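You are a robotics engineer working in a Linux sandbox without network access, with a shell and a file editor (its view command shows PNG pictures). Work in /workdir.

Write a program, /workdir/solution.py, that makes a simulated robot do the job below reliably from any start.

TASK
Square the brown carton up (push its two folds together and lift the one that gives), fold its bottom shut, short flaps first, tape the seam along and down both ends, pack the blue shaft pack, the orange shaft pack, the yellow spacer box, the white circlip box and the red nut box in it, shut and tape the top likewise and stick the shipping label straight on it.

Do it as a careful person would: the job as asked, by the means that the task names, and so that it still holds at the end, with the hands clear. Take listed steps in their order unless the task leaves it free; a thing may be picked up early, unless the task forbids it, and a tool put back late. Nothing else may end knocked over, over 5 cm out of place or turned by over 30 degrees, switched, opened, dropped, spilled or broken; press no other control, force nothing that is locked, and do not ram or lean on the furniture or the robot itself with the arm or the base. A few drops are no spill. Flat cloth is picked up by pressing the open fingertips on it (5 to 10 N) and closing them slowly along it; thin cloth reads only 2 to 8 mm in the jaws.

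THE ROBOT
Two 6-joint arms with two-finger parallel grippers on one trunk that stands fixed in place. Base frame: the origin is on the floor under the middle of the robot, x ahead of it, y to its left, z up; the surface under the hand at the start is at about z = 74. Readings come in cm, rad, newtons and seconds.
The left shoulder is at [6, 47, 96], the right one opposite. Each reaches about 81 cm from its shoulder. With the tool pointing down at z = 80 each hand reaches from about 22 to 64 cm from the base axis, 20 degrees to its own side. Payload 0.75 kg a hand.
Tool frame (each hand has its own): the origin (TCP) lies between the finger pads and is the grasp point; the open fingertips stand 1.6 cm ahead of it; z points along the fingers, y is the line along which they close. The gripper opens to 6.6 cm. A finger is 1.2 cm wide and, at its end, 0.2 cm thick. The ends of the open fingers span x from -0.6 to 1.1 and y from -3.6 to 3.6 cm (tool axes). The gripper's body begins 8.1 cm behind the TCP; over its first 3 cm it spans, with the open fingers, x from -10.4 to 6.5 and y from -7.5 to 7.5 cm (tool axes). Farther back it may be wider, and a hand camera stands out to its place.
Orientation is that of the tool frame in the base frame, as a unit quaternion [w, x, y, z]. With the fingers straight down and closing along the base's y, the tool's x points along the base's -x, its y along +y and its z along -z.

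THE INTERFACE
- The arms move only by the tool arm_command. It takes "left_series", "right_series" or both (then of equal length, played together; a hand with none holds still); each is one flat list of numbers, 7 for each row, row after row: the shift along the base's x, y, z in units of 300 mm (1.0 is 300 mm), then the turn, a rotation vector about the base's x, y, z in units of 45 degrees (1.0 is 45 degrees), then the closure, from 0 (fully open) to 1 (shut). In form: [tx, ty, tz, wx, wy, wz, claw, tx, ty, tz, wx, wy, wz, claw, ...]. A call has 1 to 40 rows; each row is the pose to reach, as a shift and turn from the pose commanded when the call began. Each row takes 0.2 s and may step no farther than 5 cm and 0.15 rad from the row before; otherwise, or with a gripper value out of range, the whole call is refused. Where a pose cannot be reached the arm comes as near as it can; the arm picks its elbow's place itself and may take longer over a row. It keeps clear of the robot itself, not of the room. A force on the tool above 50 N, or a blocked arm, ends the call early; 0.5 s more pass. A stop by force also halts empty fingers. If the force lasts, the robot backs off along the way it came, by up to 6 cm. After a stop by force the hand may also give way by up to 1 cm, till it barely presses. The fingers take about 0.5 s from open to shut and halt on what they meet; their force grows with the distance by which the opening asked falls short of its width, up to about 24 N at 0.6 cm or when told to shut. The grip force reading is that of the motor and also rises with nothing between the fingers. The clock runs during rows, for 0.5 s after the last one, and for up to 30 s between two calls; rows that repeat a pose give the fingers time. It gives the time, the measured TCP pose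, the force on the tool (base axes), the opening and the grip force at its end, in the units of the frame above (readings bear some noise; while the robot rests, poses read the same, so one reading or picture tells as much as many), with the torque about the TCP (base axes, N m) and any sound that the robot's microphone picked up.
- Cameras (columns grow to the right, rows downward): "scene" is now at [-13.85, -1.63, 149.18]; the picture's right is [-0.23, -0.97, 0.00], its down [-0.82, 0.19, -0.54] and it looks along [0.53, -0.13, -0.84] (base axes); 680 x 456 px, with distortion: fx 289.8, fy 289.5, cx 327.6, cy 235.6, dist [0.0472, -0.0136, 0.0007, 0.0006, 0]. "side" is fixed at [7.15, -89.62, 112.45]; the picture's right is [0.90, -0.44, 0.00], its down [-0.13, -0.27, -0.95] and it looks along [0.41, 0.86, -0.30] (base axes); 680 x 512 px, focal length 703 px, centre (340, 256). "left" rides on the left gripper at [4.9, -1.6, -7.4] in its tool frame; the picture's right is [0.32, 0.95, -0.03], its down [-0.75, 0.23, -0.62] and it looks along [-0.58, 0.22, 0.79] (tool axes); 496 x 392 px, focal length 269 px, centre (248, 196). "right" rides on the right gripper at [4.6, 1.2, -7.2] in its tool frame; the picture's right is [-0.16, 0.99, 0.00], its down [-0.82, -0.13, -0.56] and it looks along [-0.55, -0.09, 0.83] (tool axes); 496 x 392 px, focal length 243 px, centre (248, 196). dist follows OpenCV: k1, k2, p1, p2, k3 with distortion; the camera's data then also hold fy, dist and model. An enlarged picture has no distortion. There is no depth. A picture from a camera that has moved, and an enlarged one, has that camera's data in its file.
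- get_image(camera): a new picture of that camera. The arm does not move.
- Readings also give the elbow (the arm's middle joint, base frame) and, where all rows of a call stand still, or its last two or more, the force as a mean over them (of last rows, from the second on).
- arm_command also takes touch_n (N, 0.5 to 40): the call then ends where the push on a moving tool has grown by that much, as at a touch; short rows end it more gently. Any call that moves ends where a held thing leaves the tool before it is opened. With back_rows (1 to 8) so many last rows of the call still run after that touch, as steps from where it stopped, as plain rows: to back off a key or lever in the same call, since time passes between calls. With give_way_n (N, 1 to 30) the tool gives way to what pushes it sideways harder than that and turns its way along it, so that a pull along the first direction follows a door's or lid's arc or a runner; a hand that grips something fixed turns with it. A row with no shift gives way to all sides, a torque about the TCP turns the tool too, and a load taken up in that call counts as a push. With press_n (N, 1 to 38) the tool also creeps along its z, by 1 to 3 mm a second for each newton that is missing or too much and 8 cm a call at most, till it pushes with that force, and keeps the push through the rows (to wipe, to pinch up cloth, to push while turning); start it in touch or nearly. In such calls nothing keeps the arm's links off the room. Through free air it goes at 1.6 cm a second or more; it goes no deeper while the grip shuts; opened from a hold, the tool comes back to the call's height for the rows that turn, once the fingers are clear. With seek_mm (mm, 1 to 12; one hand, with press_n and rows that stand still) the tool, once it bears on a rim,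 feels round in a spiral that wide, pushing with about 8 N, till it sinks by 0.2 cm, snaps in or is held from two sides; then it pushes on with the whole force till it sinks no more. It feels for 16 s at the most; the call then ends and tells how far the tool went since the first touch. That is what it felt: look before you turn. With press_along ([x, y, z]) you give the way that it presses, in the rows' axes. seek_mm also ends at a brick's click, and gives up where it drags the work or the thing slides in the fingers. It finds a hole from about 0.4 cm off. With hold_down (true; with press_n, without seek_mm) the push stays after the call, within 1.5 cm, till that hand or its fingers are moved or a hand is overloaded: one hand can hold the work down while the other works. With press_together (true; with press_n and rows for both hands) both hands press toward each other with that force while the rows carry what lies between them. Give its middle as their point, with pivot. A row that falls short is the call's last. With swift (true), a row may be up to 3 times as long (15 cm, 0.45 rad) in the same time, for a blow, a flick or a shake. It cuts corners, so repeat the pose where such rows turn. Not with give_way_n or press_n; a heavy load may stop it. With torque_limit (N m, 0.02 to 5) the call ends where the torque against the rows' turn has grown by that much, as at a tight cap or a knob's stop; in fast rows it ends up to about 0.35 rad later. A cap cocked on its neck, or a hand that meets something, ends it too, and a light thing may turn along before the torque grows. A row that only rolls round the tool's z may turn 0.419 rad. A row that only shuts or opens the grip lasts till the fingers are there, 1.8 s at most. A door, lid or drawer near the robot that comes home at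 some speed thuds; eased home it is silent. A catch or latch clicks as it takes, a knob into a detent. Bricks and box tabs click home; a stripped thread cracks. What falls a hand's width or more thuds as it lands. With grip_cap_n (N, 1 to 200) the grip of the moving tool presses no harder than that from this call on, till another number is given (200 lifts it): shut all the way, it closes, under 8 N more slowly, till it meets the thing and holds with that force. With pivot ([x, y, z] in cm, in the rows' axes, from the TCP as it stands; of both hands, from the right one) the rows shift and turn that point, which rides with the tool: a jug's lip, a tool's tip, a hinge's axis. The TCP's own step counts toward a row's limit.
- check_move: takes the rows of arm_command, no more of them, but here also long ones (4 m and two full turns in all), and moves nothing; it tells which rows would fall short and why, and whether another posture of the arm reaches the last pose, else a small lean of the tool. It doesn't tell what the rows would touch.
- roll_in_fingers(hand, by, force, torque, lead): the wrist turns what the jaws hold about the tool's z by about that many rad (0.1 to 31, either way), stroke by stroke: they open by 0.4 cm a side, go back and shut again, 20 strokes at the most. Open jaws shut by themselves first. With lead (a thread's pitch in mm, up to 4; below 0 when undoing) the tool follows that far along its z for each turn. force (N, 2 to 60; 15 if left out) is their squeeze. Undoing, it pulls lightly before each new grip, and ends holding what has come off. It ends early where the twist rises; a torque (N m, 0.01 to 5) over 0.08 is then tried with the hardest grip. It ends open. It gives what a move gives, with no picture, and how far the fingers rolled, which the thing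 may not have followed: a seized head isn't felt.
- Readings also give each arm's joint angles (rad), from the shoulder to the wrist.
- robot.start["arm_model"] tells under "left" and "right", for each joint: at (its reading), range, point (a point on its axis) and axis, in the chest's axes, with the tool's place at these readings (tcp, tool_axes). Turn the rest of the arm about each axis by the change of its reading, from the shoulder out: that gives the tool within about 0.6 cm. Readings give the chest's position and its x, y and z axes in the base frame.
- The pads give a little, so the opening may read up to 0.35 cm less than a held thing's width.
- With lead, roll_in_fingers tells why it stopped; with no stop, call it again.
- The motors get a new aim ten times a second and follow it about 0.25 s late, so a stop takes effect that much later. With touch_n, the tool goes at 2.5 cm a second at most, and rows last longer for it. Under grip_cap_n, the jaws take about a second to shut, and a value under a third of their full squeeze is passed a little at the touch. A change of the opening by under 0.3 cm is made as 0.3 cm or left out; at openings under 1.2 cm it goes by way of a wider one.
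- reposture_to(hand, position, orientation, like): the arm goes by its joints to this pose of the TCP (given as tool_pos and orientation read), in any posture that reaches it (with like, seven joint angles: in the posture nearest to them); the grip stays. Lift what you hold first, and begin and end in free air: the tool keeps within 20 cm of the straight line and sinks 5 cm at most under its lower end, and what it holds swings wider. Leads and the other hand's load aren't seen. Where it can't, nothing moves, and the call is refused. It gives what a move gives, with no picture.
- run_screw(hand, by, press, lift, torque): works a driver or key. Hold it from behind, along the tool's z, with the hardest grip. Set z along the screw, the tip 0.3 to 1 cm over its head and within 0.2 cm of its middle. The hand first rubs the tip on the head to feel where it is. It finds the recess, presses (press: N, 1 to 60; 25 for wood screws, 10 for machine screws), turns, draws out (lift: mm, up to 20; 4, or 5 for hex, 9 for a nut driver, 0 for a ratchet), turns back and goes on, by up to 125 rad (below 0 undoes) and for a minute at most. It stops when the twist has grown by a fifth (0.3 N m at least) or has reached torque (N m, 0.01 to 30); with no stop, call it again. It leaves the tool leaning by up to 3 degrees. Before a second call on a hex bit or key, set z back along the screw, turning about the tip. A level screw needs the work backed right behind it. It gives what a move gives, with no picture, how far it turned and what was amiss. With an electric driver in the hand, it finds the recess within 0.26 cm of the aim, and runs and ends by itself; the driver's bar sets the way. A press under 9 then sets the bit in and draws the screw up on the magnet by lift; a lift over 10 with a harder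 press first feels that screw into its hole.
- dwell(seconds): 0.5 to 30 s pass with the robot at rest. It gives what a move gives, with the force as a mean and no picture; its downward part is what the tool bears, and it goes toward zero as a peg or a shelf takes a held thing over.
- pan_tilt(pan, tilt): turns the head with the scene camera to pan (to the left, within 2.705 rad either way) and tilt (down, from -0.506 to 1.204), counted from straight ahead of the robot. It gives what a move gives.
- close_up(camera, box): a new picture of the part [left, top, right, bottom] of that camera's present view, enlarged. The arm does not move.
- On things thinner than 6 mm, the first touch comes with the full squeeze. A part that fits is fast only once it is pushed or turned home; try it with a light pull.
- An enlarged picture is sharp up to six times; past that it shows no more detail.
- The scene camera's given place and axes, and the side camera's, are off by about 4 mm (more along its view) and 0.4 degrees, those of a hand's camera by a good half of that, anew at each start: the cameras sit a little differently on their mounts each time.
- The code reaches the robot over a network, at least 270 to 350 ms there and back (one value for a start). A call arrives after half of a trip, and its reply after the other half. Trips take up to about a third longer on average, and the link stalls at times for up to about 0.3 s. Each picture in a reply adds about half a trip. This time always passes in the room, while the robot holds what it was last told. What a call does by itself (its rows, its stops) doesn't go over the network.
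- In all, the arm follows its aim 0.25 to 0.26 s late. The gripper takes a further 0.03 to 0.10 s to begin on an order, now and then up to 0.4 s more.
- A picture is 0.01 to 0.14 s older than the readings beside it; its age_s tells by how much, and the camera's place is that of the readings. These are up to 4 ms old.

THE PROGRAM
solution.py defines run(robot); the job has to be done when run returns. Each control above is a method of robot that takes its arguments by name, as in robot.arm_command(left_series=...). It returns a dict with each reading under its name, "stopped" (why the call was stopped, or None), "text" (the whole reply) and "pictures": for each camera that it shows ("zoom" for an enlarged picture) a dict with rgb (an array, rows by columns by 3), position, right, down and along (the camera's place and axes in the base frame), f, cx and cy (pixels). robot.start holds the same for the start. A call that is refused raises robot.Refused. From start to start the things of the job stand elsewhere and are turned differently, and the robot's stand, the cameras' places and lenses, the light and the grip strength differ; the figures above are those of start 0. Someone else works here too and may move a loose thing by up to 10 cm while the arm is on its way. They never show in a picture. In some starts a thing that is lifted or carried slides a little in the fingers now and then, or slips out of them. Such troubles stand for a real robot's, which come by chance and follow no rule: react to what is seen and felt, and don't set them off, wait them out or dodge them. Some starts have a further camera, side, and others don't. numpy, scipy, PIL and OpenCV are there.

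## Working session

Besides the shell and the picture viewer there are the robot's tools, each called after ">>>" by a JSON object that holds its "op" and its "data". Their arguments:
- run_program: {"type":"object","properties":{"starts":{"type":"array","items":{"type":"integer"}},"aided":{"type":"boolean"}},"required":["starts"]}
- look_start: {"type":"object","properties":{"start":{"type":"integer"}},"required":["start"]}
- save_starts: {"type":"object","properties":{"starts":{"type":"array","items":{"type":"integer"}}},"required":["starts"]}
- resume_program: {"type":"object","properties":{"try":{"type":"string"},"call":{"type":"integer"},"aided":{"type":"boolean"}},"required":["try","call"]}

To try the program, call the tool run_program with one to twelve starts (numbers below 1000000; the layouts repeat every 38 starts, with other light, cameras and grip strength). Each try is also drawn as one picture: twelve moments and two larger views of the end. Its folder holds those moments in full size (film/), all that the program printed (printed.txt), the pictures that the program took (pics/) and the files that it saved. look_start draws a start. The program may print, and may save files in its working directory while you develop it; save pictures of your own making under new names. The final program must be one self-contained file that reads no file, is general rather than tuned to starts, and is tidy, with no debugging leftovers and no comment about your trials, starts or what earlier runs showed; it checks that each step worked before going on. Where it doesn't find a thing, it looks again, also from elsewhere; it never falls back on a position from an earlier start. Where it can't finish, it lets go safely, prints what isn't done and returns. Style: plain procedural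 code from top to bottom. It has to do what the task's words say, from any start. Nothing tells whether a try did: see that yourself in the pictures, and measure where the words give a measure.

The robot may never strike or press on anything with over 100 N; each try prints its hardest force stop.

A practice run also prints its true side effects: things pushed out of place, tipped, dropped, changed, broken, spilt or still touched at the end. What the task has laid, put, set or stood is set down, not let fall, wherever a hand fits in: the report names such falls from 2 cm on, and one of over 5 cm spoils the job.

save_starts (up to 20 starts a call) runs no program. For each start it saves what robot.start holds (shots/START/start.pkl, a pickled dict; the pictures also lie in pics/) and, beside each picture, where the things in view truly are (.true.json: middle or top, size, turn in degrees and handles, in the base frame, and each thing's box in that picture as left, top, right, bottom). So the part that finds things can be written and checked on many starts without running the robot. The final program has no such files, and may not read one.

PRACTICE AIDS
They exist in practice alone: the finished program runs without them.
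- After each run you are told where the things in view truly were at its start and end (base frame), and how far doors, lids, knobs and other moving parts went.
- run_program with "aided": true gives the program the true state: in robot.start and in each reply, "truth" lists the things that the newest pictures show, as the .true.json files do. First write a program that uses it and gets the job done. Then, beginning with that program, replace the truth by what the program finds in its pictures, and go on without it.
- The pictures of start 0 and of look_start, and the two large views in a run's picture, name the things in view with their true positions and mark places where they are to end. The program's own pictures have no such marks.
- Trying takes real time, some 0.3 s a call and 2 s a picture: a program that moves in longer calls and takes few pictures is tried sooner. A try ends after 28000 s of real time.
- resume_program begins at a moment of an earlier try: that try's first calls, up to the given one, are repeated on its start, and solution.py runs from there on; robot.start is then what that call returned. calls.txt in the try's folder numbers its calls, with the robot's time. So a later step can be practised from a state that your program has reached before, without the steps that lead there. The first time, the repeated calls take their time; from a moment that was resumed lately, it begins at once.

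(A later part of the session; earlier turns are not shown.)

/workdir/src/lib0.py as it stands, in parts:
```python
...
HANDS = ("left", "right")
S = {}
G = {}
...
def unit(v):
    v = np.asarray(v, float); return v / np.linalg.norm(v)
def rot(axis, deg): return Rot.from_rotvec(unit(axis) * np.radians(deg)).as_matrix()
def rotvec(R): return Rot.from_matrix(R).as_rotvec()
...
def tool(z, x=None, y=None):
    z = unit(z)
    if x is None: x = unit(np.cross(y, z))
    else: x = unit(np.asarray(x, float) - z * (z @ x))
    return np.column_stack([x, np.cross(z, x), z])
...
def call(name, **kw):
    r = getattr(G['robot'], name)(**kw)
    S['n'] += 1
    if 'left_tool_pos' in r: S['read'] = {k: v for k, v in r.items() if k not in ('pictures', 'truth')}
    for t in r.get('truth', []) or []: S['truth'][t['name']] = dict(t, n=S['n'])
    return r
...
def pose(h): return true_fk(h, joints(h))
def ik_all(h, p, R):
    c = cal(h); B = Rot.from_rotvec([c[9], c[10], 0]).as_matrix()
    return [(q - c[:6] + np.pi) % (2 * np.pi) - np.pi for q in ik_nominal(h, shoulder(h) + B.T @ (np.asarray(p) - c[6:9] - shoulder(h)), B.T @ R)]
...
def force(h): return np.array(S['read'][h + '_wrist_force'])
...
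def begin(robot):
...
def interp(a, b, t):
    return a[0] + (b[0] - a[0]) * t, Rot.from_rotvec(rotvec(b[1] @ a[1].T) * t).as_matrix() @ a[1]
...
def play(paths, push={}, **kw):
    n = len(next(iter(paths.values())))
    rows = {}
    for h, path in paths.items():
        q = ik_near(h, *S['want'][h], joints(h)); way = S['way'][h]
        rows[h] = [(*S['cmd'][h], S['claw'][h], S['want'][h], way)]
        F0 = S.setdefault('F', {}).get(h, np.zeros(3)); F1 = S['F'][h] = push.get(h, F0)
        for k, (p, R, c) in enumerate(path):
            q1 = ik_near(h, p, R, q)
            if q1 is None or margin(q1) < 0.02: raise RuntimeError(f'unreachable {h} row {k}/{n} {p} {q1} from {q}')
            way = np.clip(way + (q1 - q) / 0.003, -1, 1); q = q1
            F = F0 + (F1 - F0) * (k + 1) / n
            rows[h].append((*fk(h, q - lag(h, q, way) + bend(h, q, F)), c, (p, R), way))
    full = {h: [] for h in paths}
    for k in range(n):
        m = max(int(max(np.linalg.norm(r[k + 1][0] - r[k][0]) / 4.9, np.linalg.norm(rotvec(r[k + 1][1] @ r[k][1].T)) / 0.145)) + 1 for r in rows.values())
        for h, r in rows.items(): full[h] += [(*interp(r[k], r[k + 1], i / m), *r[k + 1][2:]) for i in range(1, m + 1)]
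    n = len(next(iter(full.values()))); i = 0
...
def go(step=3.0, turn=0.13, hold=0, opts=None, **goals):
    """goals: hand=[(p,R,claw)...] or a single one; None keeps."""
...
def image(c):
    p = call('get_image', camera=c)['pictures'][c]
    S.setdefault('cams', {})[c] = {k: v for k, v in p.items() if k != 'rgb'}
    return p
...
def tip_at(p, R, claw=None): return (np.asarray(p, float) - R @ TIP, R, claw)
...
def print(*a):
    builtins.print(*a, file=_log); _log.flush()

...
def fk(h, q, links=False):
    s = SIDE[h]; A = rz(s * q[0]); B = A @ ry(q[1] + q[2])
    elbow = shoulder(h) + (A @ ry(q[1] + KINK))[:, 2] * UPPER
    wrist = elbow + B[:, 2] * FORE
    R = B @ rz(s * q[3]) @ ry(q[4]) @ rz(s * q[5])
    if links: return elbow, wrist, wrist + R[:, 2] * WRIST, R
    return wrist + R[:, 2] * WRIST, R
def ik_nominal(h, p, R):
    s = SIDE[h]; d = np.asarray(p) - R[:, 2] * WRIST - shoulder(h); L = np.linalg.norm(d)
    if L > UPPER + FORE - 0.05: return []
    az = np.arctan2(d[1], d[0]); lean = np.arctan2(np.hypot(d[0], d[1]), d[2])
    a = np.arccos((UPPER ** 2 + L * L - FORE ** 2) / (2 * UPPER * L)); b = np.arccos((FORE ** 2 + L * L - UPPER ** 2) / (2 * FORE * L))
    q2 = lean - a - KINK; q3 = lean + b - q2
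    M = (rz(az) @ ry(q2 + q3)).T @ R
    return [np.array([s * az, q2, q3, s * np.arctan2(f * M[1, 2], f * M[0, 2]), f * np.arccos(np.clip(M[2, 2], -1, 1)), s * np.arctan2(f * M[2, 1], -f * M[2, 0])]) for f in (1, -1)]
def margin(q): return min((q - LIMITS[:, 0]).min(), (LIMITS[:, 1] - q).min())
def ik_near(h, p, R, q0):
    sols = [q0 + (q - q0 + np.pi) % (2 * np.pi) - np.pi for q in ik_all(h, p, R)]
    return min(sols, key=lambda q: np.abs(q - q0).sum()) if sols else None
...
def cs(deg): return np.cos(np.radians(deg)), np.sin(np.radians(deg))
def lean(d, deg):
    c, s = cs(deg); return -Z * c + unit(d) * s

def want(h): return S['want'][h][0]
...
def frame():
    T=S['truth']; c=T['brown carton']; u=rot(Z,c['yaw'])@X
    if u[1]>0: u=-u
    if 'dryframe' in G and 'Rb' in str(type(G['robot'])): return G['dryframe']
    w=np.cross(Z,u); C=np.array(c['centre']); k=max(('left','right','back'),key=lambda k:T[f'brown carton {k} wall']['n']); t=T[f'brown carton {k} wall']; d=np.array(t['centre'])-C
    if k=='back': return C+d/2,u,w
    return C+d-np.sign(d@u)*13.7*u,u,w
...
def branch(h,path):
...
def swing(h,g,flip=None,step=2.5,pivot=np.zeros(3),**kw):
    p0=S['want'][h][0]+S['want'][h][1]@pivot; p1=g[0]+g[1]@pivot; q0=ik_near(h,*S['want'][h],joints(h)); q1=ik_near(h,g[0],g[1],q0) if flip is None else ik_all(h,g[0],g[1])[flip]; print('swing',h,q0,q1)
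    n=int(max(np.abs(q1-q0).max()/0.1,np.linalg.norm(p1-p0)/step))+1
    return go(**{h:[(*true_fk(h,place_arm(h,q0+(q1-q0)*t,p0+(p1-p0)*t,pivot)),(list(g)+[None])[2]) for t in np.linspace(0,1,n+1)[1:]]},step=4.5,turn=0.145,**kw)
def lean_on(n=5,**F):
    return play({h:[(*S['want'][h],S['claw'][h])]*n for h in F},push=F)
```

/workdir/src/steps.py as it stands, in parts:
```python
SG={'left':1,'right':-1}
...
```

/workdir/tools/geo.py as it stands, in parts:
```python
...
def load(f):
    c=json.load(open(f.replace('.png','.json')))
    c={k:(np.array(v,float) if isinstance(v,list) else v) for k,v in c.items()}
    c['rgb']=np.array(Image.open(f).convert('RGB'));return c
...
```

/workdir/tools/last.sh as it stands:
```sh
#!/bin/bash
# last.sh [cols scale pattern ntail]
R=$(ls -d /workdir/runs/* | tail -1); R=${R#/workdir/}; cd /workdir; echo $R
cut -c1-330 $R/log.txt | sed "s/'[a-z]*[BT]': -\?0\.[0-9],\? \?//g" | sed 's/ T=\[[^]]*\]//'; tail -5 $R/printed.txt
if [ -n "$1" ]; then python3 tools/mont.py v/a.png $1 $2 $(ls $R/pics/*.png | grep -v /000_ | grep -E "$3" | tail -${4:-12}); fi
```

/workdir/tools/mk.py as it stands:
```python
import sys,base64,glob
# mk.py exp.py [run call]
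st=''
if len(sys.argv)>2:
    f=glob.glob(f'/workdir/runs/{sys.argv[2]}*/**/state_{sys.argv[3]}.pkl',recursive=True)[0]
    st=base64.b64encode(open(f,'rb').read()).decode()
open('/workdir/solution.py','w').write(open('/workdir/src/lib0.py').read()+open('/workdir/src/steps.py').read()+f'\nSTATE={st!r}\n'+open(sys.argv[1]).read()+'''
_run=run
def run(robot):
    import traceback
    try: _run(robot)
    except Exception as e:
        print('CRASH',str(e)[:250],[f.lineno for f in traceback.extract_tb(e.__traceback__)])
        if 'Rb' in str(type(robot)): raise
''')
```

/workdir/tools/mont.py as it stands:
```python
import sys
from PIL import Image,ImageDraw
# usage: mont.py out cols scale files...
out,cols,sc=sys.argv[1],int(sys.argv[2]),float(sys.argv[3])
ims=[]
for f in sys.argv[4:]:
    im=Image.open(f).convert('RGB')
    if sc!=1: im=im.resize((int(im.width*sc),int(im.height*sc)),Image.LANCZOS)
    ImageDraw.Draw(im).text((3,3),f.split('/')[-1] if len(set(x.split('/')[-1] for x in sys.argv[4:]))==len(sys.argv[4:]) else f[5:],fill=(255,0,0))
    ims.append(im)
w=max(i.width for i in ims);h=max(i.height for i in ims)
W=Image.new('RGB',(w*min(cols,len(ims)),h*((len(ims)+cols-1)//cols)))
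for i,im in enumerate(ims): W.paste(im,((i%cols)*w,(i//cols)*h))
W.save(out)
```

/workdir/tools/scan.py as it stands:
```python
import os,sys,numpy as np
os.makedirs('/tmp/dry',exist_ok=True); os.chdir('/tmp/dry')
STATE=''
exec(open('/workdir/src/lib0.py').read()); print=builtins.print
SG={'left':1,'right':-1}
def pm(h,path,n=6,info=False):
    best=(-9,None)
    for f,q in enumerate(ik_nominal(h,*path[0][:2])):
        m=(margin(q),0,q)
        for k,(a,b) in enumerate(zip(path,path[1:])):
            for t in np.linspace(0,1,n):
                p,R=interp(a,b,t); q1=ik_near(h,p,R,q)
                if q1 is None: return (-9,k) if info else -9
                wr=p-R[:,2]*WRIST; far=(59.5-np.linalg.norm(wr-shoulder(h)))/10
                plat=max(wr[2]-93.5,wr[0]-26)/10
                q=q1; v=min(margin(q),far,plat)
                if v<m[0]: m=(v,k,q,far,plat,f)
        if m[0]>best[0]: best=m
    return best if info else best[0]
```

View /workdir/v/a.png

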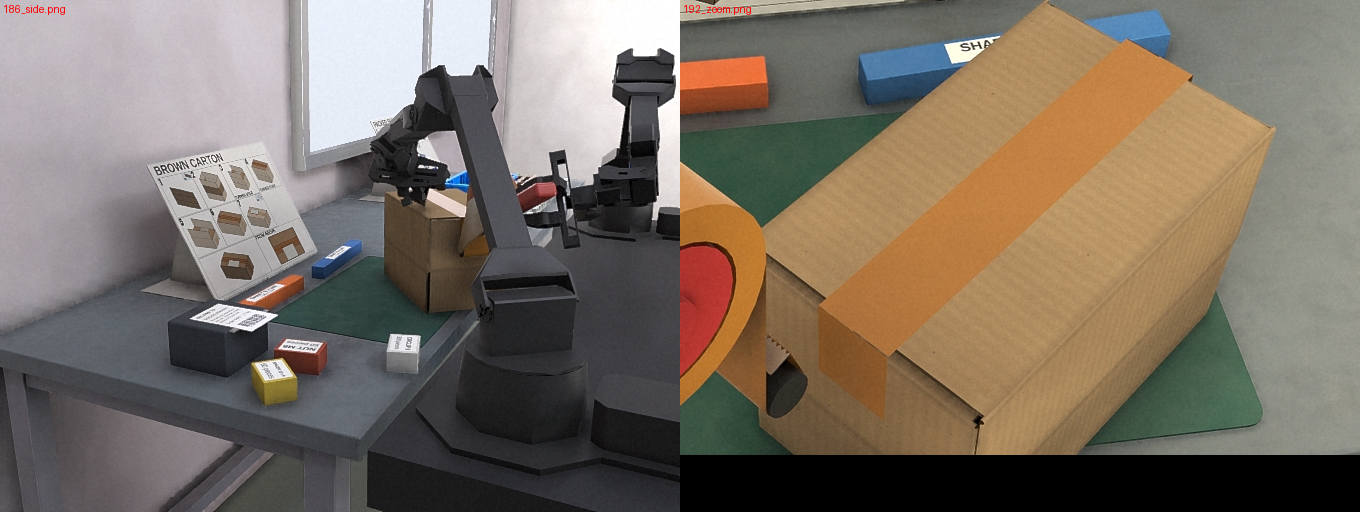

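```bash
cd /workdir && cat > exp/e41.py <<'E'
def run(robot):
    begin(robot); rng=np.random.default_rng(1); out=[]
    for k in range(4000):
        if len(out)>=260: break
        h=HANDS[k%2]; az=rng.uniform(-120,120); dip=rng.uniform(0,90); z=lean(rot(Z,az)@X,90-dip); R=rot(z,rng.uniform(-180,180))@tool(z,y=rot(Z,az)@Y)
        p=np.array([rng.uniform(14,36),rng.uniform(-20,40)*SG[h] if k%4<2 else rng.uniform(30,70)*SG[h],103.])
        if pm_(h,[(p,R),(p-28*Z,R)])<0.15: continue
        p0,R0=S['cmd'][h]; rv=rotvec(R@R0.T)/(np.pi/4); zs=np.arange(0,28.1,0.75)
        rows=[v for d in zs for v in (*((p-d*Z-p0)/30),*rv,0)]
        r=call('check_move',**{h+'_series':[float(v) for v in rows]}); out.append((h,p,R,r['text']))
    pickle.dump(out,open('probe.pkl','wb'))
    for o in out[:6]: print(o[3][:330])
def pm_(h,path):
    best=-9
    for q in ik_all(h,*path[0]):
        m=margin(q)
        for t in np.linspace(0,1,10):
            q=ik_near(h,*interp(*path,t),q)
            if q is None: return -9
            m=min(m,margin(q),abs(q[4])-0.1)
        best=max(best,m)
    return best
E
python3 tools/mk.py exp/e41.py 048 161
```

```text
(no output)
```

>>> {"op": "resume_program", "data": {"try": "048_start20", "call": 161, "aided": true}}

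```text
start 20: the program ran to its end; ended at 415 s after 260 calls; force stops 0; side effects: none; picture: runs/050_start20/film.png
truly, at the start (base frame, cm): brown carton middle [44.3, -0.7, 74.1], turned -92.0 degrees; blue shaft pack middle [64.3, -24.6, 75.1], turned -84.0 degrees; brown carton inside top [39.8, -0.5, 82.2], turned -92.0 degrees; orange shaft pack middle [63.7, 7.4, 75.1], turned -90.0 degrees; yellow spacer box middle [42.9, 37.6, 75.4], turned 138.0 degrees; white circlip box middle [30.3, 18.5, 75.4], turned 103.0 degrees; red nut box middle [43.8, 28.4, 75.4], turned 12.0 degrees; shipping label middle [54.1, 31.2, 81.2], turned -89.0 degrees; brown carton left bottom flap middle [35.8, 5.2, 74.7], turned to 0.0 degrees (shut 90.0, open 0.0); label feeder middle [56.7, 31.2, 77.4], turned -89.0 degrees; brown carton left wall middle [44.5, 4.8, 74.7], turned to 2.0 degrees (shut 90.0, open 0.0); brown carton front bottom flap middle [35.2, -0.3, 74.1], turned to 0.0 degrees (shut 90.0, open 0.0); brown carton back bottom flap middle [34.6, -16.3, 75.0], turned to 0.0 degrees (shut 90.0, open 0.0); brown carton left top flap middle [53.2, 4.5, 74.7], turned to 0.0 degrees (shut 90.0, open 0.0); brown carton back wall middle [43.7, -16.6, 75.0], turned to 178.0 degrees (shut 90.0, open 0.0); brown carton front top flap middle [53.4, -1.0, 74.1], turned to 0.0 degrees (shut 90.0, open 0.0)
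truly, at the end (base frame, cm): brown carton middle [30.6, -22.9, 87.0], turned -49.0 degrees; blue shaft pack middle [64.3, -24.6, 75.1], turned -84.0 degrees; brown carton inside top [36.8, -17.5, 91.5], turned -49.0 degrees; orange shaft pack middle [63.7, 7.4, 75.1], turned -90.0 degrees; yellow spacer box middle [42.9, 37.6, 75.4], turned 138.0 degrees; white circlip box middle [29.9, 20.1, 75.4], turned 108.0 degrees; red nut box middle [43.8, 28.4, 75.4], turned 12.0 degrees; shipping label middle [54.1, 31.2, 81.2], turned -89.0 degrees; red tape gun middle [50.1, -45.4, 76.6], turned 4.0 degrees; brown carton front bottom flap middle [33.7, -20.2, 92.1], turned to 90.2 degrees (shut 90.0, open 0.0); brown carton back bottom flap middle [39.9, -14.8, 92.1], turned to 90.3 degrees (shut 90.0, open 0.0); brown carton back wall middle [43.0, -12.2, 87.0], turned to 89.8 degrees (shut 90.0, open 0.0); brown carton front top flap middle [30.7, -22.8, 77.9], turned to 1.6 degrees (shut 90.0, open 0.0); brown carton left bottom flap middle [30.5, -10.2, 91.7], turned to 90.0 degrees (shut 90.0, open 0.0); brown carton left wall middle [27.9, -7.1, 87.0], turned to 90.2 degrees (shut 90.0, open 0.0); label feeder middle [56.7, 31.2, 77.4], turned -89.0 degrees
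truly, parts that move: brown carton left bottom flap turns from 90 (shut) to 0 (open) degrees: 0 at the start, 0 to 90 on the way, 90 at the end; brown carton left wall turns from 90 (shut) to 0 (open) degrees: 2 at the start, 2 to 90.2 on the way, 90.2 at the end; brown carton front bottom flap turns from 90 (shut) to 0 (open) degrees: 0 at the start, 0 to 90.2 on the way, 90.2 at the end; brown carton back bottom flap turns from 90 (shut) to 0 (open) degrees: 0 at the start, 0 to 90.3 on the way, 90.3 at the end; brown carton left top flap turns from 90 (shut) to 0 (open) degrees: 0 at the start, 0 to 0 on the way, 0 at the end; brown carton back wall turns from 90 (shut) to 0 (open) degrees: 178 at the start, 89.8 to 178 on the way, 89.8 at the end; brown carton front top flap turns from 90 (shut) to 0 (open) degrees: 0 at the start, 0 to 1.6 on the way, 1.6 at the end
```

```bash
cd /workdir && tools/last.sh
```

```text
runs/050_start20
left hand would fall short: row 7, 8, 9, 10, 11, 12, 13, 14, 15, 16, 17, 18, 19, 20, 21, 22, 23, 24, 25, 26, 27, 28, 29, 30, 31, 32, 33, 34, 35, 36, 37, 38 (row 7: joint 6 at its end (1 is at the shoulder); short by 0.8 cm and 0.0 rad; another posture of the arm reaches the last pose)
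every row is in reach
left hand would fall short: row 30, 31, 32, 33, 34, 35, 36, 37, 38 (row 30: the arm would meet the robot's body; short by 0.8 cm and 0.0 rad; no clear posture reaches the last pose from here)
right hand would fall short: row 1, 2, 3, 4, 5, 6, 7, 8, 9, 10, 11, 12, 13, 14, 15, 16, 17, 18, 19, 20, 21, 22, 23, 24, 25, 26, 27, 28, 29, 30, 31, 32, 33, 34, 35, 36, 37, 38 (row 1: joint 6 at its end (1 is at the shoulder); short by 3.5 cm and 0.157 rad; no clear posture reaches the last pose from here)
left hand would fall short: row 1, 2, 3, 4, 5, 6, 7, 8, 9, 10, 11, 12, 13, 14, 15, 16, 17, 18, 19, 20, 21, 22, 23, 24, 25, 26, 27, 28, 29, 30, 31, 32, 33, 34, 35, 36, 37, 38 (row 1: joint 6 at its end (1 is at the shoulder); short by 1.7 cm and 0.279 rad; another posture of the arm reaches the last pose)
every row is in reach
```

```bash
cd /workdir && cat > /tmp/s4.py <<'E'
exec(open('/workdir/tools/scan.py').read())
import glob
from scipy.optimize import least_squares
D=[]
for h,p,R,t in pickle.load(open(glob.glob('/workdir/runs/050*/**/probe.pkl',recursive=True)[0],'rb')):
    m=re.search(r"\(row (\d+): the arm would meet the robot's body; short by ([\d.]+) cm",t)
    if m and int(m[1])>1: D.append((h,p-Z*(0.75*(int(m[1])-1)-0.37),R,1))
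    elif 'every' in t: D.append((h,p-27.75*Z,R,0))
print(len(D),sum(d[3] for d in D))
names=['wrist','mid','motor','d405','cam','rail+','rail-','tip+','tip-','fore']
def pts(h,p,R):
    L=np.array([[0,0,-20],[0,0,-15],[-4,0,-14],[-11,0,-12],[5,0,-8],[0,7,-9],[0,-7,-9],[0,3.5,1],[0,-3.5,1]])
    P=p+L@R.T; e,w_,_,_=fk(h,ik_nominal(h,p,R)[0],True)
    return np.vstack([P,w_+unit(e-w_)*7])
def dist(P): return np.hypot(np.maximum(P[...,0]-18,0),np.maximum(P[...,2]-83.3,0))
A=np.array([dist(pts(*d[:3])) for d in D]); hit=np.array([d[3] for d in D])>0
def res(r):
    m=(A-r).min(1); return np.where(hit,m,np.minimum(m,0))
best=min((least_squares(res,np.random.uniform(0,9,len(names)),loss='soft_l1') for i in range(60)),key=lambda s:s.cost)
print(dict(zip(names,best.x.round(1))),np.bincount((A-best.x).argmin(1)[hit],minlength=10)); r=res(best.x); print(np.sort(r[hit]).round(1))
for i in np.where(abs(r)>1.3)[0]: print(D[i][0],D[i][1],D[i][2][:,2],D[i][2][:,0],r[i].round(1),names[(A[i]-best.x).argmin()],pts(*D[i][:3])[0])
E
python3 /tmp/s4.py
```

```text
200 98
{'wrist': np.float64(2.5), 'mid': np.float64(2.9), 'motor': np.float64(1.5), 'd405': np.float64(1.6), 'cam': np.float64(1.3), 'rail+': np.float64(1.6), 'rail-': np.float64(1.8), 'tip+': np.float64(1.6), 'tip-': np.float64(1.2), 'fore': np.float64(-4.0)} [ 3  4  0 15  6  8 11 30 21  0]
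[-1.6 -1.6 -1.6 -1.6 -1.6 -1.6 -1.6 -1.4 -1.4 -1.3 -1.2 -1.2 -1.2 -1.2 -1.2 -1.2 -1.2 -1.1 -1.1 -1.  -0.9 -0.9 -0.8 -0.6 -0.6 -0.6 -0.6 -0.5 -0.5 -0.5 -0.5 -0.4 -0.4 -0.3 -0.3 -0.3 -0.1 -0.1 -0.1
 -0.1 -0.1 -0.  -0.   0.   0.   0.1  0.1  0.1  0.1  0.2  0.2  0.2  0.2  0.3  0.3  0.3  0.3  0.4  0.4  0.5  0.5  0.5  0.6  0.6  0.6  0.6  0.6  0.7  0.7  1.   1.   1.2  1.2  1.2  1.2  1.3  1.9  1.9
  2.   2.1  2.2  2.3  2.4  2.9  2.9  2.9  2.9  3.3  3.6  4.1  4.4  4.5  4.6  5.1  5.2  5.2  7.   8.6]
left [23.3  53.58 77.12] [ 0.08 -0.72 -0.69] [ 0.67 -0.47  0.57] -1.6 d405 [21.75 68.03 90.86]
left [16.92 10.36 84.62] [-0.14 -0.71 -0.69] [-0.99  0.04  0.17] -1.6 tip+ [19.79 24.47 98.5 ]
right [ 18.43 -39.29  89.12] [ 0.57 -0.58 -0.58] [ 0.64 -0.14  0.76] 2.9 d405 [  7.1  -27.63 100.76]
left [22.38 45.26 86.87] [ 0.4   0.75 -0.54] [-0.84  0.07 -0.53] 3.3 rail- [14.45 30.35 97.58]
right [ 15.44 -36.65  92.12] [-0.25  0.81 -0.52] [-0.96 -0.28  0.03] 4.1 tip- [ 20.5  -52.94 102.55]
right [ 20.01 -41.46  87.62] [ 0.19 -0.21 -0.96] [-0.78  0.56 -0.28] 2.4 tip- [ 16.16 -37.17 106.77]
left [20.13 22.68 80.87] [-0.02  0.06 -1.  ] [-0.58 -0.81 -0.04] -1.6 tip+ [ 20.49  21.54 100.83]
right [ 14.05 -36.49  89.12] [ 0.54 -0.35 -0.76] [ 0.82 -0.    0.58] 2.9 tip- [  3.27 -29.41 104.4 ]
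right [ 14.94 -63.06  79.37] [-0.02  0.05 -1.  ] [-0.33  0.94  0.05] -1.4 tip+ [ 15.24 -64.08  99.34]
left [17.97 62.86 86.87] [-0.37  0.73 -0.58] [ 0.28 -0.51 -0.82] 1.3 tip+ [25.34 48.26 98.38]
left [20.53 14.77 79.37] [ 0.  0. -1.] [-0.2  -0.98 -0.  ] -1.6 tip+ [20.51 14.73 99.37]
left [16.44 47.45 90.62] [-0.35  0.76 -0.55] [ 0.91  0.41 -0.01] 2.2 tip+ [ 23.45  32.23 101.54]
left [24.63 44.33 86.12] [ 0.27 -0.33 -0.9 ] [-0.19 -0.94  0.29] 2.1 tip+ [ 19.23  50.91 104.22]
right [ 23.51 -65.48  75.25] [ 0.57  0.11 -0.81] [-0.65  0.66 -0.37] -1.8 rail- [ 12.04 -67.62  91.49]
left [21.32 43.61 86.87] [ 0.07 -0.26 -0.96] [ 0.99 -0.06  0.08] 2.9 tip- [ 19.98  48.82 106.13]
right [ 17.98 -41.51  90.62] [-0.16  0.78 -0.61] [0.09 0.62 0.78] 4.5 d405 [ 21.09 -57.11 102.75]
right [ 24.59 -37.44  85.37] [ 0.16  0.49 -0.86] [0.5  0.71 0.5 ] 2.9 tip- [ 21.37 -47.21 102.52]
right [ 24.24 -65.48  75.25] [ 0.86  0.4  -0.32] [-0.33  0.91  0.25] -2.9 mid [  7.12 -73.55  81.71]
right [ 14.35 -55.51  92.12] [-0.08  0.32 -0.95] [0.86 0.51 0.1 ] 5.2 tip+ [ 15.88 -61.83 111.04]
left [14.45 67.86 77.87] [ 0.61 -0.   -0.79] [-0.77  0.22 -0.59] -1.6 tip+ [ 2.27 67.94 93.74]
left [30.18 68.45 75.25] [ 0.78 -0.53 -0.33] [ 0.01 -0.51  0.86] -2.5 wrist [14.58 79.07 81.86]
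right [ 17.49 -66.24  82.37] [-0.25 -0.44 -0.86] [-0.97  0.04  0.26] -1.6 tip+ [ 22.43 -57.35  99.59]
left [24.12 52.21 88.37] [ 0.55 -0.27 -0.79] [ 0.39 -0.75  0.53] 3.6 tip+ [ 13.05  57.57 104.14]
left [18.95 64.15 75.25] [-0.11 -0.5  -0.86] [-0.89 -0.33  0.31] -1.6 tip+ [21.2  74.13 92.44]
right [23.45  5.98 83.87] [ 0.53  0.3  -0.79] [-0.72  0.65 -0.24] 1.9 rail- [12.82 -0.09 99.68]
left [14.11 45.   92.87] [-0.26 -0.52 -0.81] [-0.94  0.33  0.09] 5.1 tip+ [ 19.33  55.49 109.08]
right [ 22.09 -58.96  85.37] [ 0.28 -0.39 -0.88] [-0.93 -0.35 -0.14] 1.9 tip+ [ 16.5  -51.2  102.94]
left [32.04 65.42 75.25] [ 0.91 -0.25 -0.33] [-0.35 -0.04 -0.93] -2.5 mid [13.86 70.43 81.9 ]
right [ 25.27 -39.17  91.37] [ 0.85 -0.29 -0.44] [-0.04 -0.87  0.5 ] 5.2 rail+ [  8.31 -33.28 100.2 ]
left [20.07 39.52 89.87] [ 0.16 -0.7  -0.69] [-0.79  0.34 -0.52] 4.4 tip+ [ 16.94  53.56 103.77]
left [23.77 68.22 75.25] [ 0.13  0.01 -0.99] [ 0.58 -0.81  0.06] -1.5 rail+ [21.24 67.94 95.09]
left [18.62 63.9  75.25] [ 0.03 -0.53 -0.85] [-0.9   0.36 -0.26] -1.3 cam [18.01 74.57 92.15]
left [30.86 68.22 75.25] [ 0.81 -0.1  -0.58] [ 0.46 -0.5   0.73] -2.0 mid [14.64 70.32 86.77]
right [ 15.96 -68.83  80.87] [-0.11 -0.61 -0.79] [-0.59 -0.6   0.55] -1.6 tip+ [ 18.22 -56.68  96.59]
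left [34.84 51.87 78.62] [ 0.78  0.43 -0.45] [-0.18  0.85  0.5 ] 2.0 wrist [19.19 43.25 87.6 ]
right [ 18.15 -40.83  86.12] [ 0.2  -0.47 -0.86] [-0.85 -0.52  0.09] -1.4 tip+ [ 14.21 -31.51 103.37]
left [31.65 51.   80.12] [ 0.7   0.52 -0.49] [-0.6   0.06 -0.8 ] 2.3 mid [17.68 40.52 89.87]
right [ 15.84 -48.75  94.37] [-0.08  0.34 -0.94] [-0.16 -0.93 -0.33] 8.6 tip- [ 17.36 -55.63 113.09]
left [14.22 52.22 93.62] [ 0.36 -0.29 -0.89] [-0.92  0.08 -0.39] 7.0 tip+ [  7.12  58.06 111.38]
right [ 16.68 -25.23  90.62] [-0.05  0.74 -0.67] [0.26 0.66 0.71] 4.6 tip+ [ 17.64 -39.99 104.08]
```

```bash
cd /workdir && python3 - <<'E'
s=open('/tmp/s4.py').read()
s=s[:s.index('def dist')]+'''
A=np.array([pts(*d[:3]) for d in D]); hit=np.array([d[3] for d in D])>0; A[...,1]=abs(A[...,1])
def sd(v): return np.linalg.norm(np.maximum(v,0),axis=-1)+np.minimum(v.max(-1),0)
def dist(P,b): return np.minimum(sd(P-b[:3]),sd(np.stack([np.hypot(P[...,0]-6,P[...,1]-47)-b[3],P[...,2]-b[4]],-1)))
def res(v):
    m=(dist(A,v[10:])-v[:10]).min(1); return np.r_[np.where(hit,m,np.minimum(m,0)),(v[10]-18),(v[12]-83.3)]
best=min((least_squares(res,np.r_[np.random.uniform(1,6,10),18,61,83.3,np.random.uniform(6,10),np.random.uniform(86,97)],loss='soft_l1',f_scale=0.5) for i in range(60)),key=lambda s:s.cost)
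v=best.x; M=dist(A,v[10:])-v[:10]
print(names,v.round(1),np.bincount(M.argmin(1)[hit],minlength=10)); r=res(v)[:-2]; print(np.percentile(r[hit],[0,5,25,50,75,95,100]).round(1))
for i in np.where(abs(r)>1.3)[0]: print(D[i][0],D[i][1],r[i].round(1),names[M[i].argmin()],A[i,M[i].argmin()],A[i,0])
'''
exec(s)
E
```

```text
200 98
['wrist', 'mid', 'motor', 'd405', 'cam', 'rail+', 'rail-', 'tip+', 'tip-', 'fore'] [ 2.5  3.8  4.4  1.3  1.2  1.8  1.6  0.3 -0.1  6.5 17.8 62.1 83.5  8.7 95.3] [ 2  2  6 12  9 17 17 17 14  2]
[-1.8 -1.1 -0.4  0.   0.5  1.5  1.9]
left [19.72 30.39 81.62] 1.8 tip+ [19.84 33.99 81.09] [ 15.91  27.83 101.09]
left [16.92 10.36 84.62] -1.6 tip+ [16.45 12.14 81.47] [19.79 24.47 98.5 ]
right [ 18.69 -26.71  84.62] 1.4 tip- [19.12 30.07 83.28] [ 4.15 28.07 98.29]
right [23.17 -2.16 80.12] 1.7 tip+ [19.79  2.05 78.76] [21.08  3.76 99.95]
left [24.12 52.21 88.37] -1.8 rail+ [13.99 50.4  93.3 ] [ 13.05  57.57 104.14]
right [23.45  5.98 83.87] 1.9 rail- [15.6   1.65 87.04] [12.82  0.09 99.68]
right [ 22.09 -58.96  85.37] 1.5 rail+ [17.82 49.49 90.08] [ 16.5   51.2  102.94]
right [22.23 -7.51 84.62] 1.5 rail+ [11.12  6.24 86.83] [ 9.27  5.38 99.71]
left [21.21 12.92 81.62] 1.7 tip- [19.38 15.56 79.91] [ 14.2   12.57 100.35]
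right [ 15.84 -48.75  94.37] -1.7 tip+ [12.32 47.98 93.87] [ 17.36  55.63 113.09]
```

```bash
cd /workdir
cat >> src/lib0.py <<'E'
HULL=np.array([[0,0,-20,4],[0,0,-15,3.8],[-4,0,-14,4.4],[-11,0,-12,1.3],[5,0,-8,1.2],[0,7,-9,1.8],[0,-7,-9,1.8],[0,3.5,1,.5],[0,-3.5,1,.5]])
def body_gap(h,q):
    e,w_,p,R=fk(h,q,True); P=np.vstack([p+HULL[:,:3]@R.T,w_+unit(e-w_)*7]); r=np.r_[HULL[:,3],6.5]
    a=np.hypot(np.maximum(P[:,0]-18,0),np.maximum(P[:,2]-83.5,0)); b=np.hypot(np.maximum(np.hypot(P[:,0]-6,abs(P[:,1])-47)-8.7,0),np.maximum(P[:,2]-95.3,0))
    return (np.minimum(a,b)-r).min()
E
sed -i "s/if q1 is None or margin(q1) < 0.02: raise/if q1 is None or margin(q1) < 0.02 or body_gap(h,q1)<1: raise/" src/lib0.py
sed -i 's/33/50/g' exp/e40.py;  python3 tools/mk.py exp/e40.py 048 161 && python3 tools/dry.py 20 2>&1 | tail -1;  grep swing /tmp/dry/log.txt
```

```text
dry ok
swing left [0.62 0.02 1.35 0.08 1.76 0.62] [ 1.31  0.23  1.61  2.75 -0.71  0.72]
swing right [-0.02 -0.2   1.9   0.05  0.86 -0.08] [0.11 0.59 1.05 0.59 1.88 1.05]
```

>>> {"op": "resume_program", "data": {"try": "048_start20", "call": 161, "aided": true}}

```text
start 20: the program ran to its end; ended at 340 s after 20 calls; force stops 1, the hardest at 51 N; side effects: ct carton front bottom is still touched; picture: runs/051_start20/film.png
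truly, at the start (base frame, cm): brown carton middle [44.3, -0.7, 74.1], turned -92.0 degrees; blue shaft pack middle [64.3, -24.6, 75.1], turned -84.0 degrees; brown carton inside top [39.8, -0.5, 82.2], turned -92.0 degrees; orange shaft pack middle [63.7, 7.4, 75.1], turned -90.0 degrees; yellow spacer box middle [42.9, 37.6, 75.4], turned 138.0 degrees; white circlip box middle [30.3, 18.5, 75.4], turned 103.0 degrees; red nut box middle [43.8, 28.4, 75.4], turned 12.0 degrees; shipping label middle [54.1, 31.2, 81.2], turned -89.0 degrees; brown carton left bottom flap middle [35.8, 5.2, 74.7], turned to 0.0 degrees (shut 90.0, open 0.0); label feeder middle [56.7, 31.2, 77.4], turned -89.0 degrees; brown carton left wall middle [44.5, 4.8, 74.7], turned to 2.0 degrees (shut 90.0, open 0.0); brown carton front bottom flap middle [35.2, -0.3, 74.1], turned to 0.0 degrees (shut 90.0, open 0.0); brown carton back bottom flap middle [34.6, -16.3, 75.0], turned to 0.0 degrees (shut 90.0, open 0.0); brown carton left top flap middle [53.2, 4.5, 74.7], turned to 0.0 degrees (shut 90.0, open 0.0); brown carton back wall middle [43.7, -16.6, 75.0], turned to 178.0 degrees (shut 90.0, open 0.0); brown carton front top flap middle [53.4, -1.0, 74.1], turned to 0.0 degrees (shut 90.0, open 0.0)
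truly, at the end (base frame, cm): brown carton middle [37.3, -22.0, 87.0], turned -24.0 degrees; blue shaft pack middle [64.3, -24.6, 75.1], turned -84.0 degrees; brown carton inside top [40.6, -14.5, 91.5], turned -24.0 degrees; orange shaft pack middle [63.7, 7.4, 75.1], turned -90.0 degrees; yellow spacer box middle [42.9, 37.6, 75.4], turned 138.0 degrees; white circlip box middle [29.9, 20.1, 75.4], turned 108.0 degrees; red nut box middle [43.8, 28.4, 75.4], turned 12.0 degrees; shipping label middle [54.1, 31.2, 81.2], turned -89.0 degrees; brown carton right bottom flap middle [49.4, -18.3, 91.7], turned to 90.0 degrees (shut 90.0, open 0.0); brown carton left bottom flap middle [31.8, -10.6, 91.7], turned to 90.0 degrees (shut 90.0, open 0.0); brown carton front bottom flap middle [38.9, -18.3, 92.1], turned to 90.3 degrees (shut 90.0, open 0.0); brown carton left wall middle [28.0, -9.0, 87.0], turned to 90.2 degrees (shut 90.0, open 0.0); brown carton right wall middle [53.1, -19.9, 87.0], turned to 90.2 degrees (shut 90.0, open 0.0); brown carton back bottom flap middle [42.2, -10.7, 92.1], turned to 90.2 degrees (shut 90.0, open 0.0); brown carton back wall middle [43.8, -7.0, 87.0], turned to 89.8 degrees (shut 90.0, open 0.0); brown carton left top flap middle [28.0, -9.0, 78.3], turned to 0.0 degrees (shut 90.0, open 0.0)
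truly, parts that move: brown carton left bottom flap turns from 90 (shut) to 0 (open) degrees: 0 at the start, 0 to 90 on the way, 90 at the end; brown carton left wall turns from 90 (shut) to 0 (open) degrees: 2 at the start, 2 to 90.2 on the way, 90.2 at the end; brown carton front bottom flap turns from 90 (shut) to 0 (open) degrees: 0 at the start, 0 to 90.3 on the way, 90.3 at the end; brown carton back bottom flap turns from 90 (shut) to 0 (open) degrees: 0 at the start, 0 to 90.3 on the way, 90.2 at the end; brown carton left top flap turns from 90 (shut) to 0 (open) degrees: 0 at the start, 0 to 0 on the way, 0 at the end; brown carton back wall turns from 90 (shut) to 0 (open) degrees: 178 at the start, 89.8 to 178 on the way, 89.8 at the end; brown carton front top flap turns from 90 (shut) to 0 (open) degrees: 0 at the start, -5.8 to 1.6 on the way, 1.4 at the end; brown carton back top flap turns from 90 (shut) to 0 (open) degrees: 0.4 at the start, 0.4 to 6.4 on the way, 0.8 at the end
```

```bash
cd /workdir && tools/last.sh 3 0.7 'zoom|side' 6 | sed 's/{.*}//'
```

```text
runs/051_start20
162  carton [30.6, -22.9, 87.0] -49.0 90  
swing left [0.62 0.02 1.35 0.08 1.76 0.62] [ 1.3   0.23  1.62  2.75 -0.71  0.72]
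swing right [-0.02 -0.2   1.9   0.05  0.86 -0.08] [0.11 0.6  1.04 0.59 1.89 1.05]
166  l p=[26.79 -5.51 85.89] dp=[ 0.13  0.17 -0.18] dR=[0.5 0.2 0.5] F=[-13.7  19.9   3. ] w=6.58 g=0.1
166  r p=[ 47.03 -29.23  85.82] dp=[-0.08 -0.03 -0.25] dR=[-0.5 -0.1 -0.4] F=[ 14.7 -12.9  -3.2] w=6.58 g=0.1
167  carton [30.6, -22.9, 87.0] -49.0 90  
CKPT 168  t= 318.8
169  l p=[28.84 -1.77 97.08] dp=[ 0.18 -0.44  0.38] dR=[-0.6 -0.1 -0.3] F=[  4.5 -10.9  -2.6] w=6.58 g=0.1
169  r p=[ 43.57 -26.46  96.79] dp=[-1.13  1.74  0.1 ] dR=[0.3 0.6 2.7] F=[11.9  0.9 -1.7] w=6.58 g=0.1
170  carton [28.3, -20.9, 87.0] -54.0 90  
172  l p=[30.88  2.06 96.36] dp=[-0.42 -0.62  0.38] dR=[-0.4 -0.3 -0.7] F=[ 0.2 -2.   3.9] w=6.58 g=0.0
172  r p=[ 42.24 -25.12  96.86] dp=[-0.71  1.31  0.88] dR=[ 0.9 -0.2  1.8] F=[-8.  -4.  12.1] w=6.42 g=0.0
173  carton [29.0, -20.1, 87.0] -50.0 90  
175  l p=[32.29  3.03 96.52] dp=[-0.11 -0.39  0.41] dR=[-0.5 -0.6 -0.4] F=[-1.3  0.4 -5.4] w=6.58 g=0.1
175  r p=[ 43.02 -23.81  96.97] dp=[-0.8   1.67  0.85] dR=[0.8 0.1 2.1] F=[-13.7  -3.4  14.2] w=6.37 g=0.0
176  carton [32.0, -18.5, 87.0] -44.0 90  
178  l p=[31.01  0.22 95.35] dp=[ 0.46 -0.48  1.66] dR=[-2.  -1.1  0.2] F=[-5.  10.2  9.5] w=6.47 g=0.0
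178  r p=[ 45.27 -24.15  95.33] dp=[-0.78  1.8   1.64] dR=[ 3.3 -0.6  2.6] F=[-7.  -7.5 19.5] w=6.32 g=0.0
179  carton [35.7, -20.1, 87.0] -32.0 90  
  ! 181 ['stopped in row 5 (right hand): the force on the tool passed its limit at 51 N (the readings are from after the stop); the commanded pose is now the measured one']
CRASH stopped in row 5 (right hand): the force on the tool passed its limit at 51 N (the readings are from after the stop); the commanded pose is now the measured one [351, 344, 343, 335, 129, 109]
```

View /workdir/v/a.png

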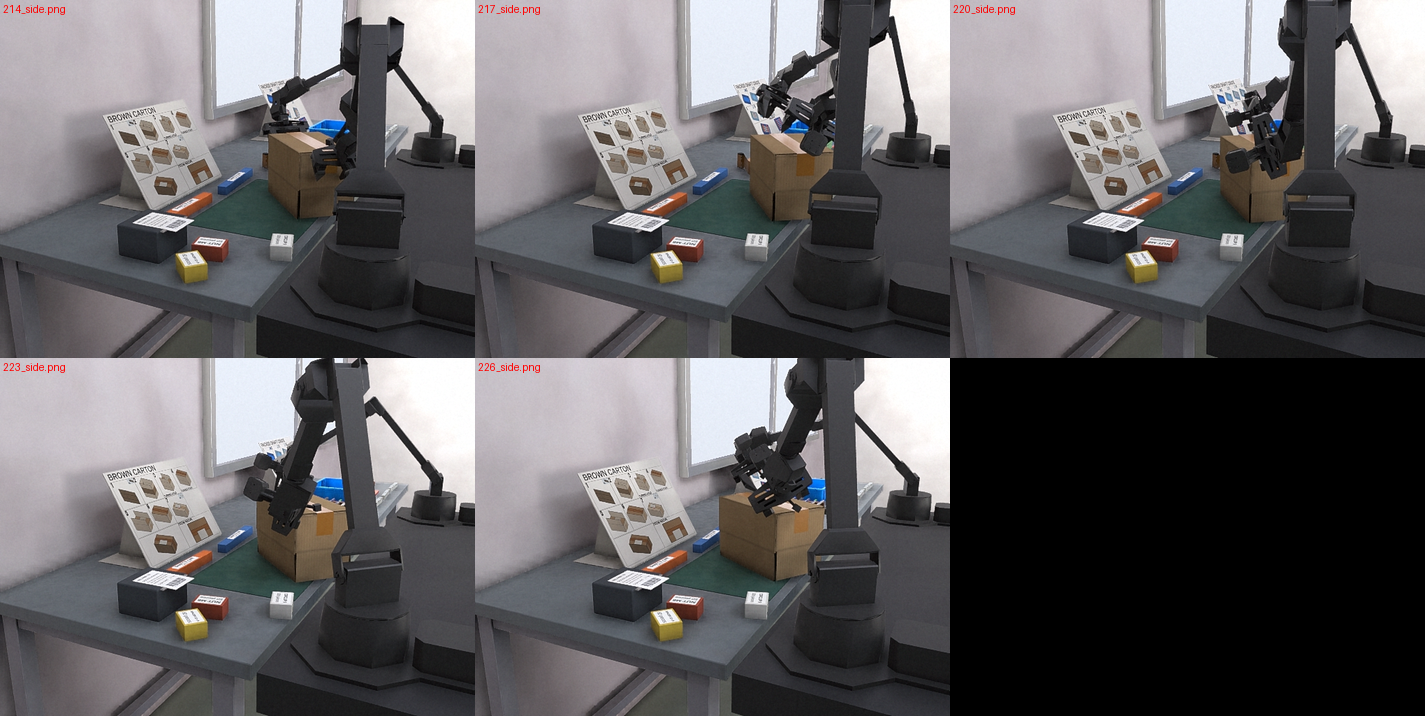

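```bash
cd /workdir && cat > exp/e42.py <<'E'
def run(robot):
    begin(robot); M,u=S['M'],S['u']; w=np.cross(Z,u); G["dryframe"]=(M,u,w)
    M,u,w=frame(); z0=M[2]-13.1; y0=np.degrees(np.arctan2(u[0],-u[1]))
    def hold(h,A,yaw,dip,roll,out=0):
        u=rot(Z,yaw)@-Y; i=SG[h]*u; R=rot(u,roll)@tool(lean(i,90-dip),x=Z)
        return tip_at(A-i*(13.9+out+0.6*abs(cs(dip)[1])),R,0)
    def both(l,**kw): go(**{h:[hold(h,*x) for x in l] for h in HANDS},**kw)
    A=M-2*Z
    for a in [(A+1*Z,y0,50,0),(A+3*Z,y0,50,0),(A+6*Z,y0,50,0),(A+10*Z,y0,25,0),(A+10*Z,y0,20,20),(A+10*Z+2*Y,y0-10,15,45),(A+10*Z+5*Y,y0-20,0,90),(A+10*Z+2*Y,y0-15,-15,135),(A+10*Z,y0,-30,180)]:
        u1=rot(Z,a[1])@-Y; both([a],step=1,turn=0.1,opts=dict(push={h:SG[h]*u1*20 for h in HANDS})); image('scene'); c=S['truth']['brown carton']; Q=rot(u1,a[3]); w1=Q@np.cross(Z,u1)
        slip=np.array([u1,w1,Q@Z])@(np.array(c['centre'])+8.2*w1-2*Q@Z-a[0])
        print(a[2:],c['n']==S['n'],'slip',slip,'defl',[((pose(h)[0]-want(h))@u1).round(2) for h in HANDS],'F',[(force(h)@u1).round(1) for h in HANDS])
        if c['n']==S['n'] and np.linalg.norm(slip)>4 and 'Rb' not in str(type(robot)): break
    image('side')
E
python3 tools/mk.py exp/e42.py 051 168 && python3 tools/dry.py 20 2>&1 | tail -1
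```

```text
dry ok
```

>>> {"op": "resume_program", "data": {"try": "051_start20", "call": 168, "aided": true}}

```text
start 20: the program ran to its end; ended at 327 s after 7 calls; force stops 0; side effects: ct carton right is still touched; ct carton left is still touched; picture: runs/052_start20/film.png
truly, at the start (base frame, cm): brown carton middle [44.3, -0.7, 74.1], turned -92.0 degrees; blue shaft pack middle [64.3, -24.6, 75.1], turned -84.0 degrees; brown carton inside top [39.8, -0.5, 82.2], turned -92.0 degrees; orange shaft pack middle [63.7, 7.4, 75.1], turned -90.0 degrees; yellow spacer box middle [42.9, 37.6, 75.4], turned 138.0 degrees; white circlip box middle [30.3, 18.5, 75.4], turned 103.0 degrees; red nut box middle [43.8, 28.4, 75.4], turned 12.0 degrees; shipping label middle [54.1, 31.2, 81.2], turned -89.0 degrees; brown carton left bottom flap middle [35.8, 5.2, 74.7], turned to 0.0 degrees (shut 90.0, open 0.0); label feeder middle [56.7, 31.2, 77.4], turned -89.0 degrees; brown carton left wall middle [44.5, 4.8, 74.7], turned to 2.0 degrees (shut 90.0, open 0.0); brown carton front bottom flap middle [35.2, -0.3, 74.1], turned to 0.0 degrees (shut 90.0, open 0.0); brown carton back bottom flap middle [34.6, -16.3, 75.0], turned to 0.0 degrees (shut 90.0, open 0.0); brown carton left top flap middle [53.2, 4.5, 74.7], turned to 0.0 degrees (shut 90.0, open 0.0); brown carton back wall middle [43.7, -16.6, 75.0], turned to 178.0 degrees (shut 90.0, open 0.0); brown carton front top flap middle [53.4, -1.0, 74.1], turned to 0.0 degrees (shut 90.0, open 0.0)
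truly, at the end (base frame, cm): brown carton middle [30.7, -23.0, 87.0], turned -49.0 degrees; blue shaft pack middle [64.3, -24.6, 75.1], turned -84.0 degrees; brown carton inside top [36.9, -17.6, 91.5], turned -49.0 degrees; orange shaft pack middle [63.7, 7.4, 75.1], turned -90.0 degrees; yellow spacer box middle [42.9, 37.6, 75.4], turned 138.0 degrees; white circlip box middle [29.9, 20.1, 75.4], turned 108.0 degrees; red nut box middle [43.8, 28.4, 75.4], turned 12.0 degrees; shipping label middle [54.1, 31.2, 81.2], turned -89.0 degrees; brown carton left wall middle [28.0, -7.2, 87.0], turned to 90.2 degrees (shut 90.0, open 0.0); brown carton right wall middle [45.8, -28.0, 87.0], turned to 90.2 degrees (shut 90.0, open 0.0); brown carton left bottom flap middle [30.7, -10.3, 91.7], turned to 90.0 degrees (shut 90.0, open 0.0); brown carton right bottom flap middle [43.1, -24.9, 91.7], turned to 90.0 degrees (shut 90.0, open 0.0); brown carton right top flap middle [45.8, -28.0, 78.3], turned to -0.0 degrees (shut 90.0, open 0.0); brown carton left top flap middle [28.0, -7.2, 78.3], turned to 0.0 degrees (shut 90.0, open 0.0); brown carton back bottom flap middle [40.0, -14.9, 92.1], turned to 90.3 degrees (shut 90.0, open 0.0); brown carton front bottom flap middle [33.8, -20.3, 92.1], turned to 90.2 degrees (shut 90.0, open 0.0)
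truly, parts that move: brown carton left bottom flap turns from 90 (shut) to 0 (open) degrees: 0 at the start, 0 to 90 on the way, 90 at the end; brown carton left wall turns from 90 (shut) to 0 (open) degrees: 2 at the start, 2 to 90.2 on the way, 90.2 at the end; brown carton front bottom flap turns from 90 (shut) to 0 (open) degrees: 0 at the start, 0 to 90.2 on the way, 90.2 at the end; brown carton back bottom flap turns from 90 (shut) to 0 (open) degrees: 0 at the start, 0 to 90.3 on the way, 90.3 at the end; brown carton left top flap turns from 90 (shut) to 0 (open) degrees: 0 at the start, 0 to 0 on the way, 0 at the end; brown carton back wall turns from 90 (shut) to 0 (open) degrees: 178 at the start, 89.8 to 178 on the way, 89.8 at the end; brown carton front top flap turns from 90 (shut) to 0 (open) degrees: 0 at the start, 0 to 1.6 on the way, 1.3 at the end; brown carton back top flap turns from 90 (shut) to 0 (open) degrees: 0.4 at the start, 0.4 to 0.4 on the way, 0.4 at the end
```

```bash
cd /workdir && tools/last.sh
```

```text
runs/052_start20
(50, 0) True slip [-0.   -0.13 -1.  ] defl [np.float64(-0.07), np.float64(-0.01)] F [np.float64(-16.8), np.float64(13.9)]
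(50, 0) True slip [-0.   -0.13 -3.  ] defl [np.float64(-0.05), np.float64(-0.01)] F [np.float64(-17.8), np.float64(14.6)]
(50, 0) True slip [ 0.07 -0.19 -6.  ] defl [np.float64(-0.06), np.float64(0.05)] F [np.float64(-16.4), np.float64(14.3)]
```

```bash
cd /workdir && cat > exp/e43.py <<'E'
def run(robot):
    begin(robot); M,u=S['M'],S['u']; w=np.cross(Z,u); G["dryframe"]=(M,u,w)
    def test(tag,f,first=False):
        M,u,w=frame()
        if first:
            for h in HANDS: P=[f(h,M+14*Z,u,3),f(h,M,u,0)]; swing(h,P[0],branch(h,P))
        go(**{h:[f(h,M,u,2),f(h,M,u,0)] for h in HANDS},step=1.5); lean_on(**{h:SG[h]*u*15 for h in HANDS})
        go(**{h:f(h,M+1.5*Z,u,0) for h in HANDS},step=0.5,hold=4); image('scene'); T=S['truth']
        print(tag,'lift',[round(T[f'brown carton {k} wall']['centre'][2]-M[2],1) for k in HANDS if T[f'brown carton {k} wall']['n']==S['n']],T['brown carton']['centre'],T['brown carton']['tilt'],[force(h)@u for h in HANDS])
        go(**{h:f(h,M,u,0) for h in HANDS},step=0.5); lean_on(left=0*Z,right=0*Z); go(**{h:f(h,M,u,2) for h in HANDS}); image('scene')
    def A(dip,sx=-1,claw=0,dz=2.5):
        def f(h,M,u,out):
            i=SG[h]*u; return tip_at(M+dz*Z-i*(13.9+out+0.6*cs(dip)[1]),tool(lean(i,90-dip),x=sx*Z),claw)
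        return f
    test('a45',A(45),1); test('a30',A(30)); test('a15',A(15)); test('a15 closed',A(15,-1,1))
    go(**{h:(want(h)+12*Z,) for h in HANDS})
    test('up35',A(38,1,0,3),1)
E
python3 tools/mk.py exp/e43.py 048 161 && python3 tools/dry.py 20 2>&1 | tail -1
```

```text
dry ok
```

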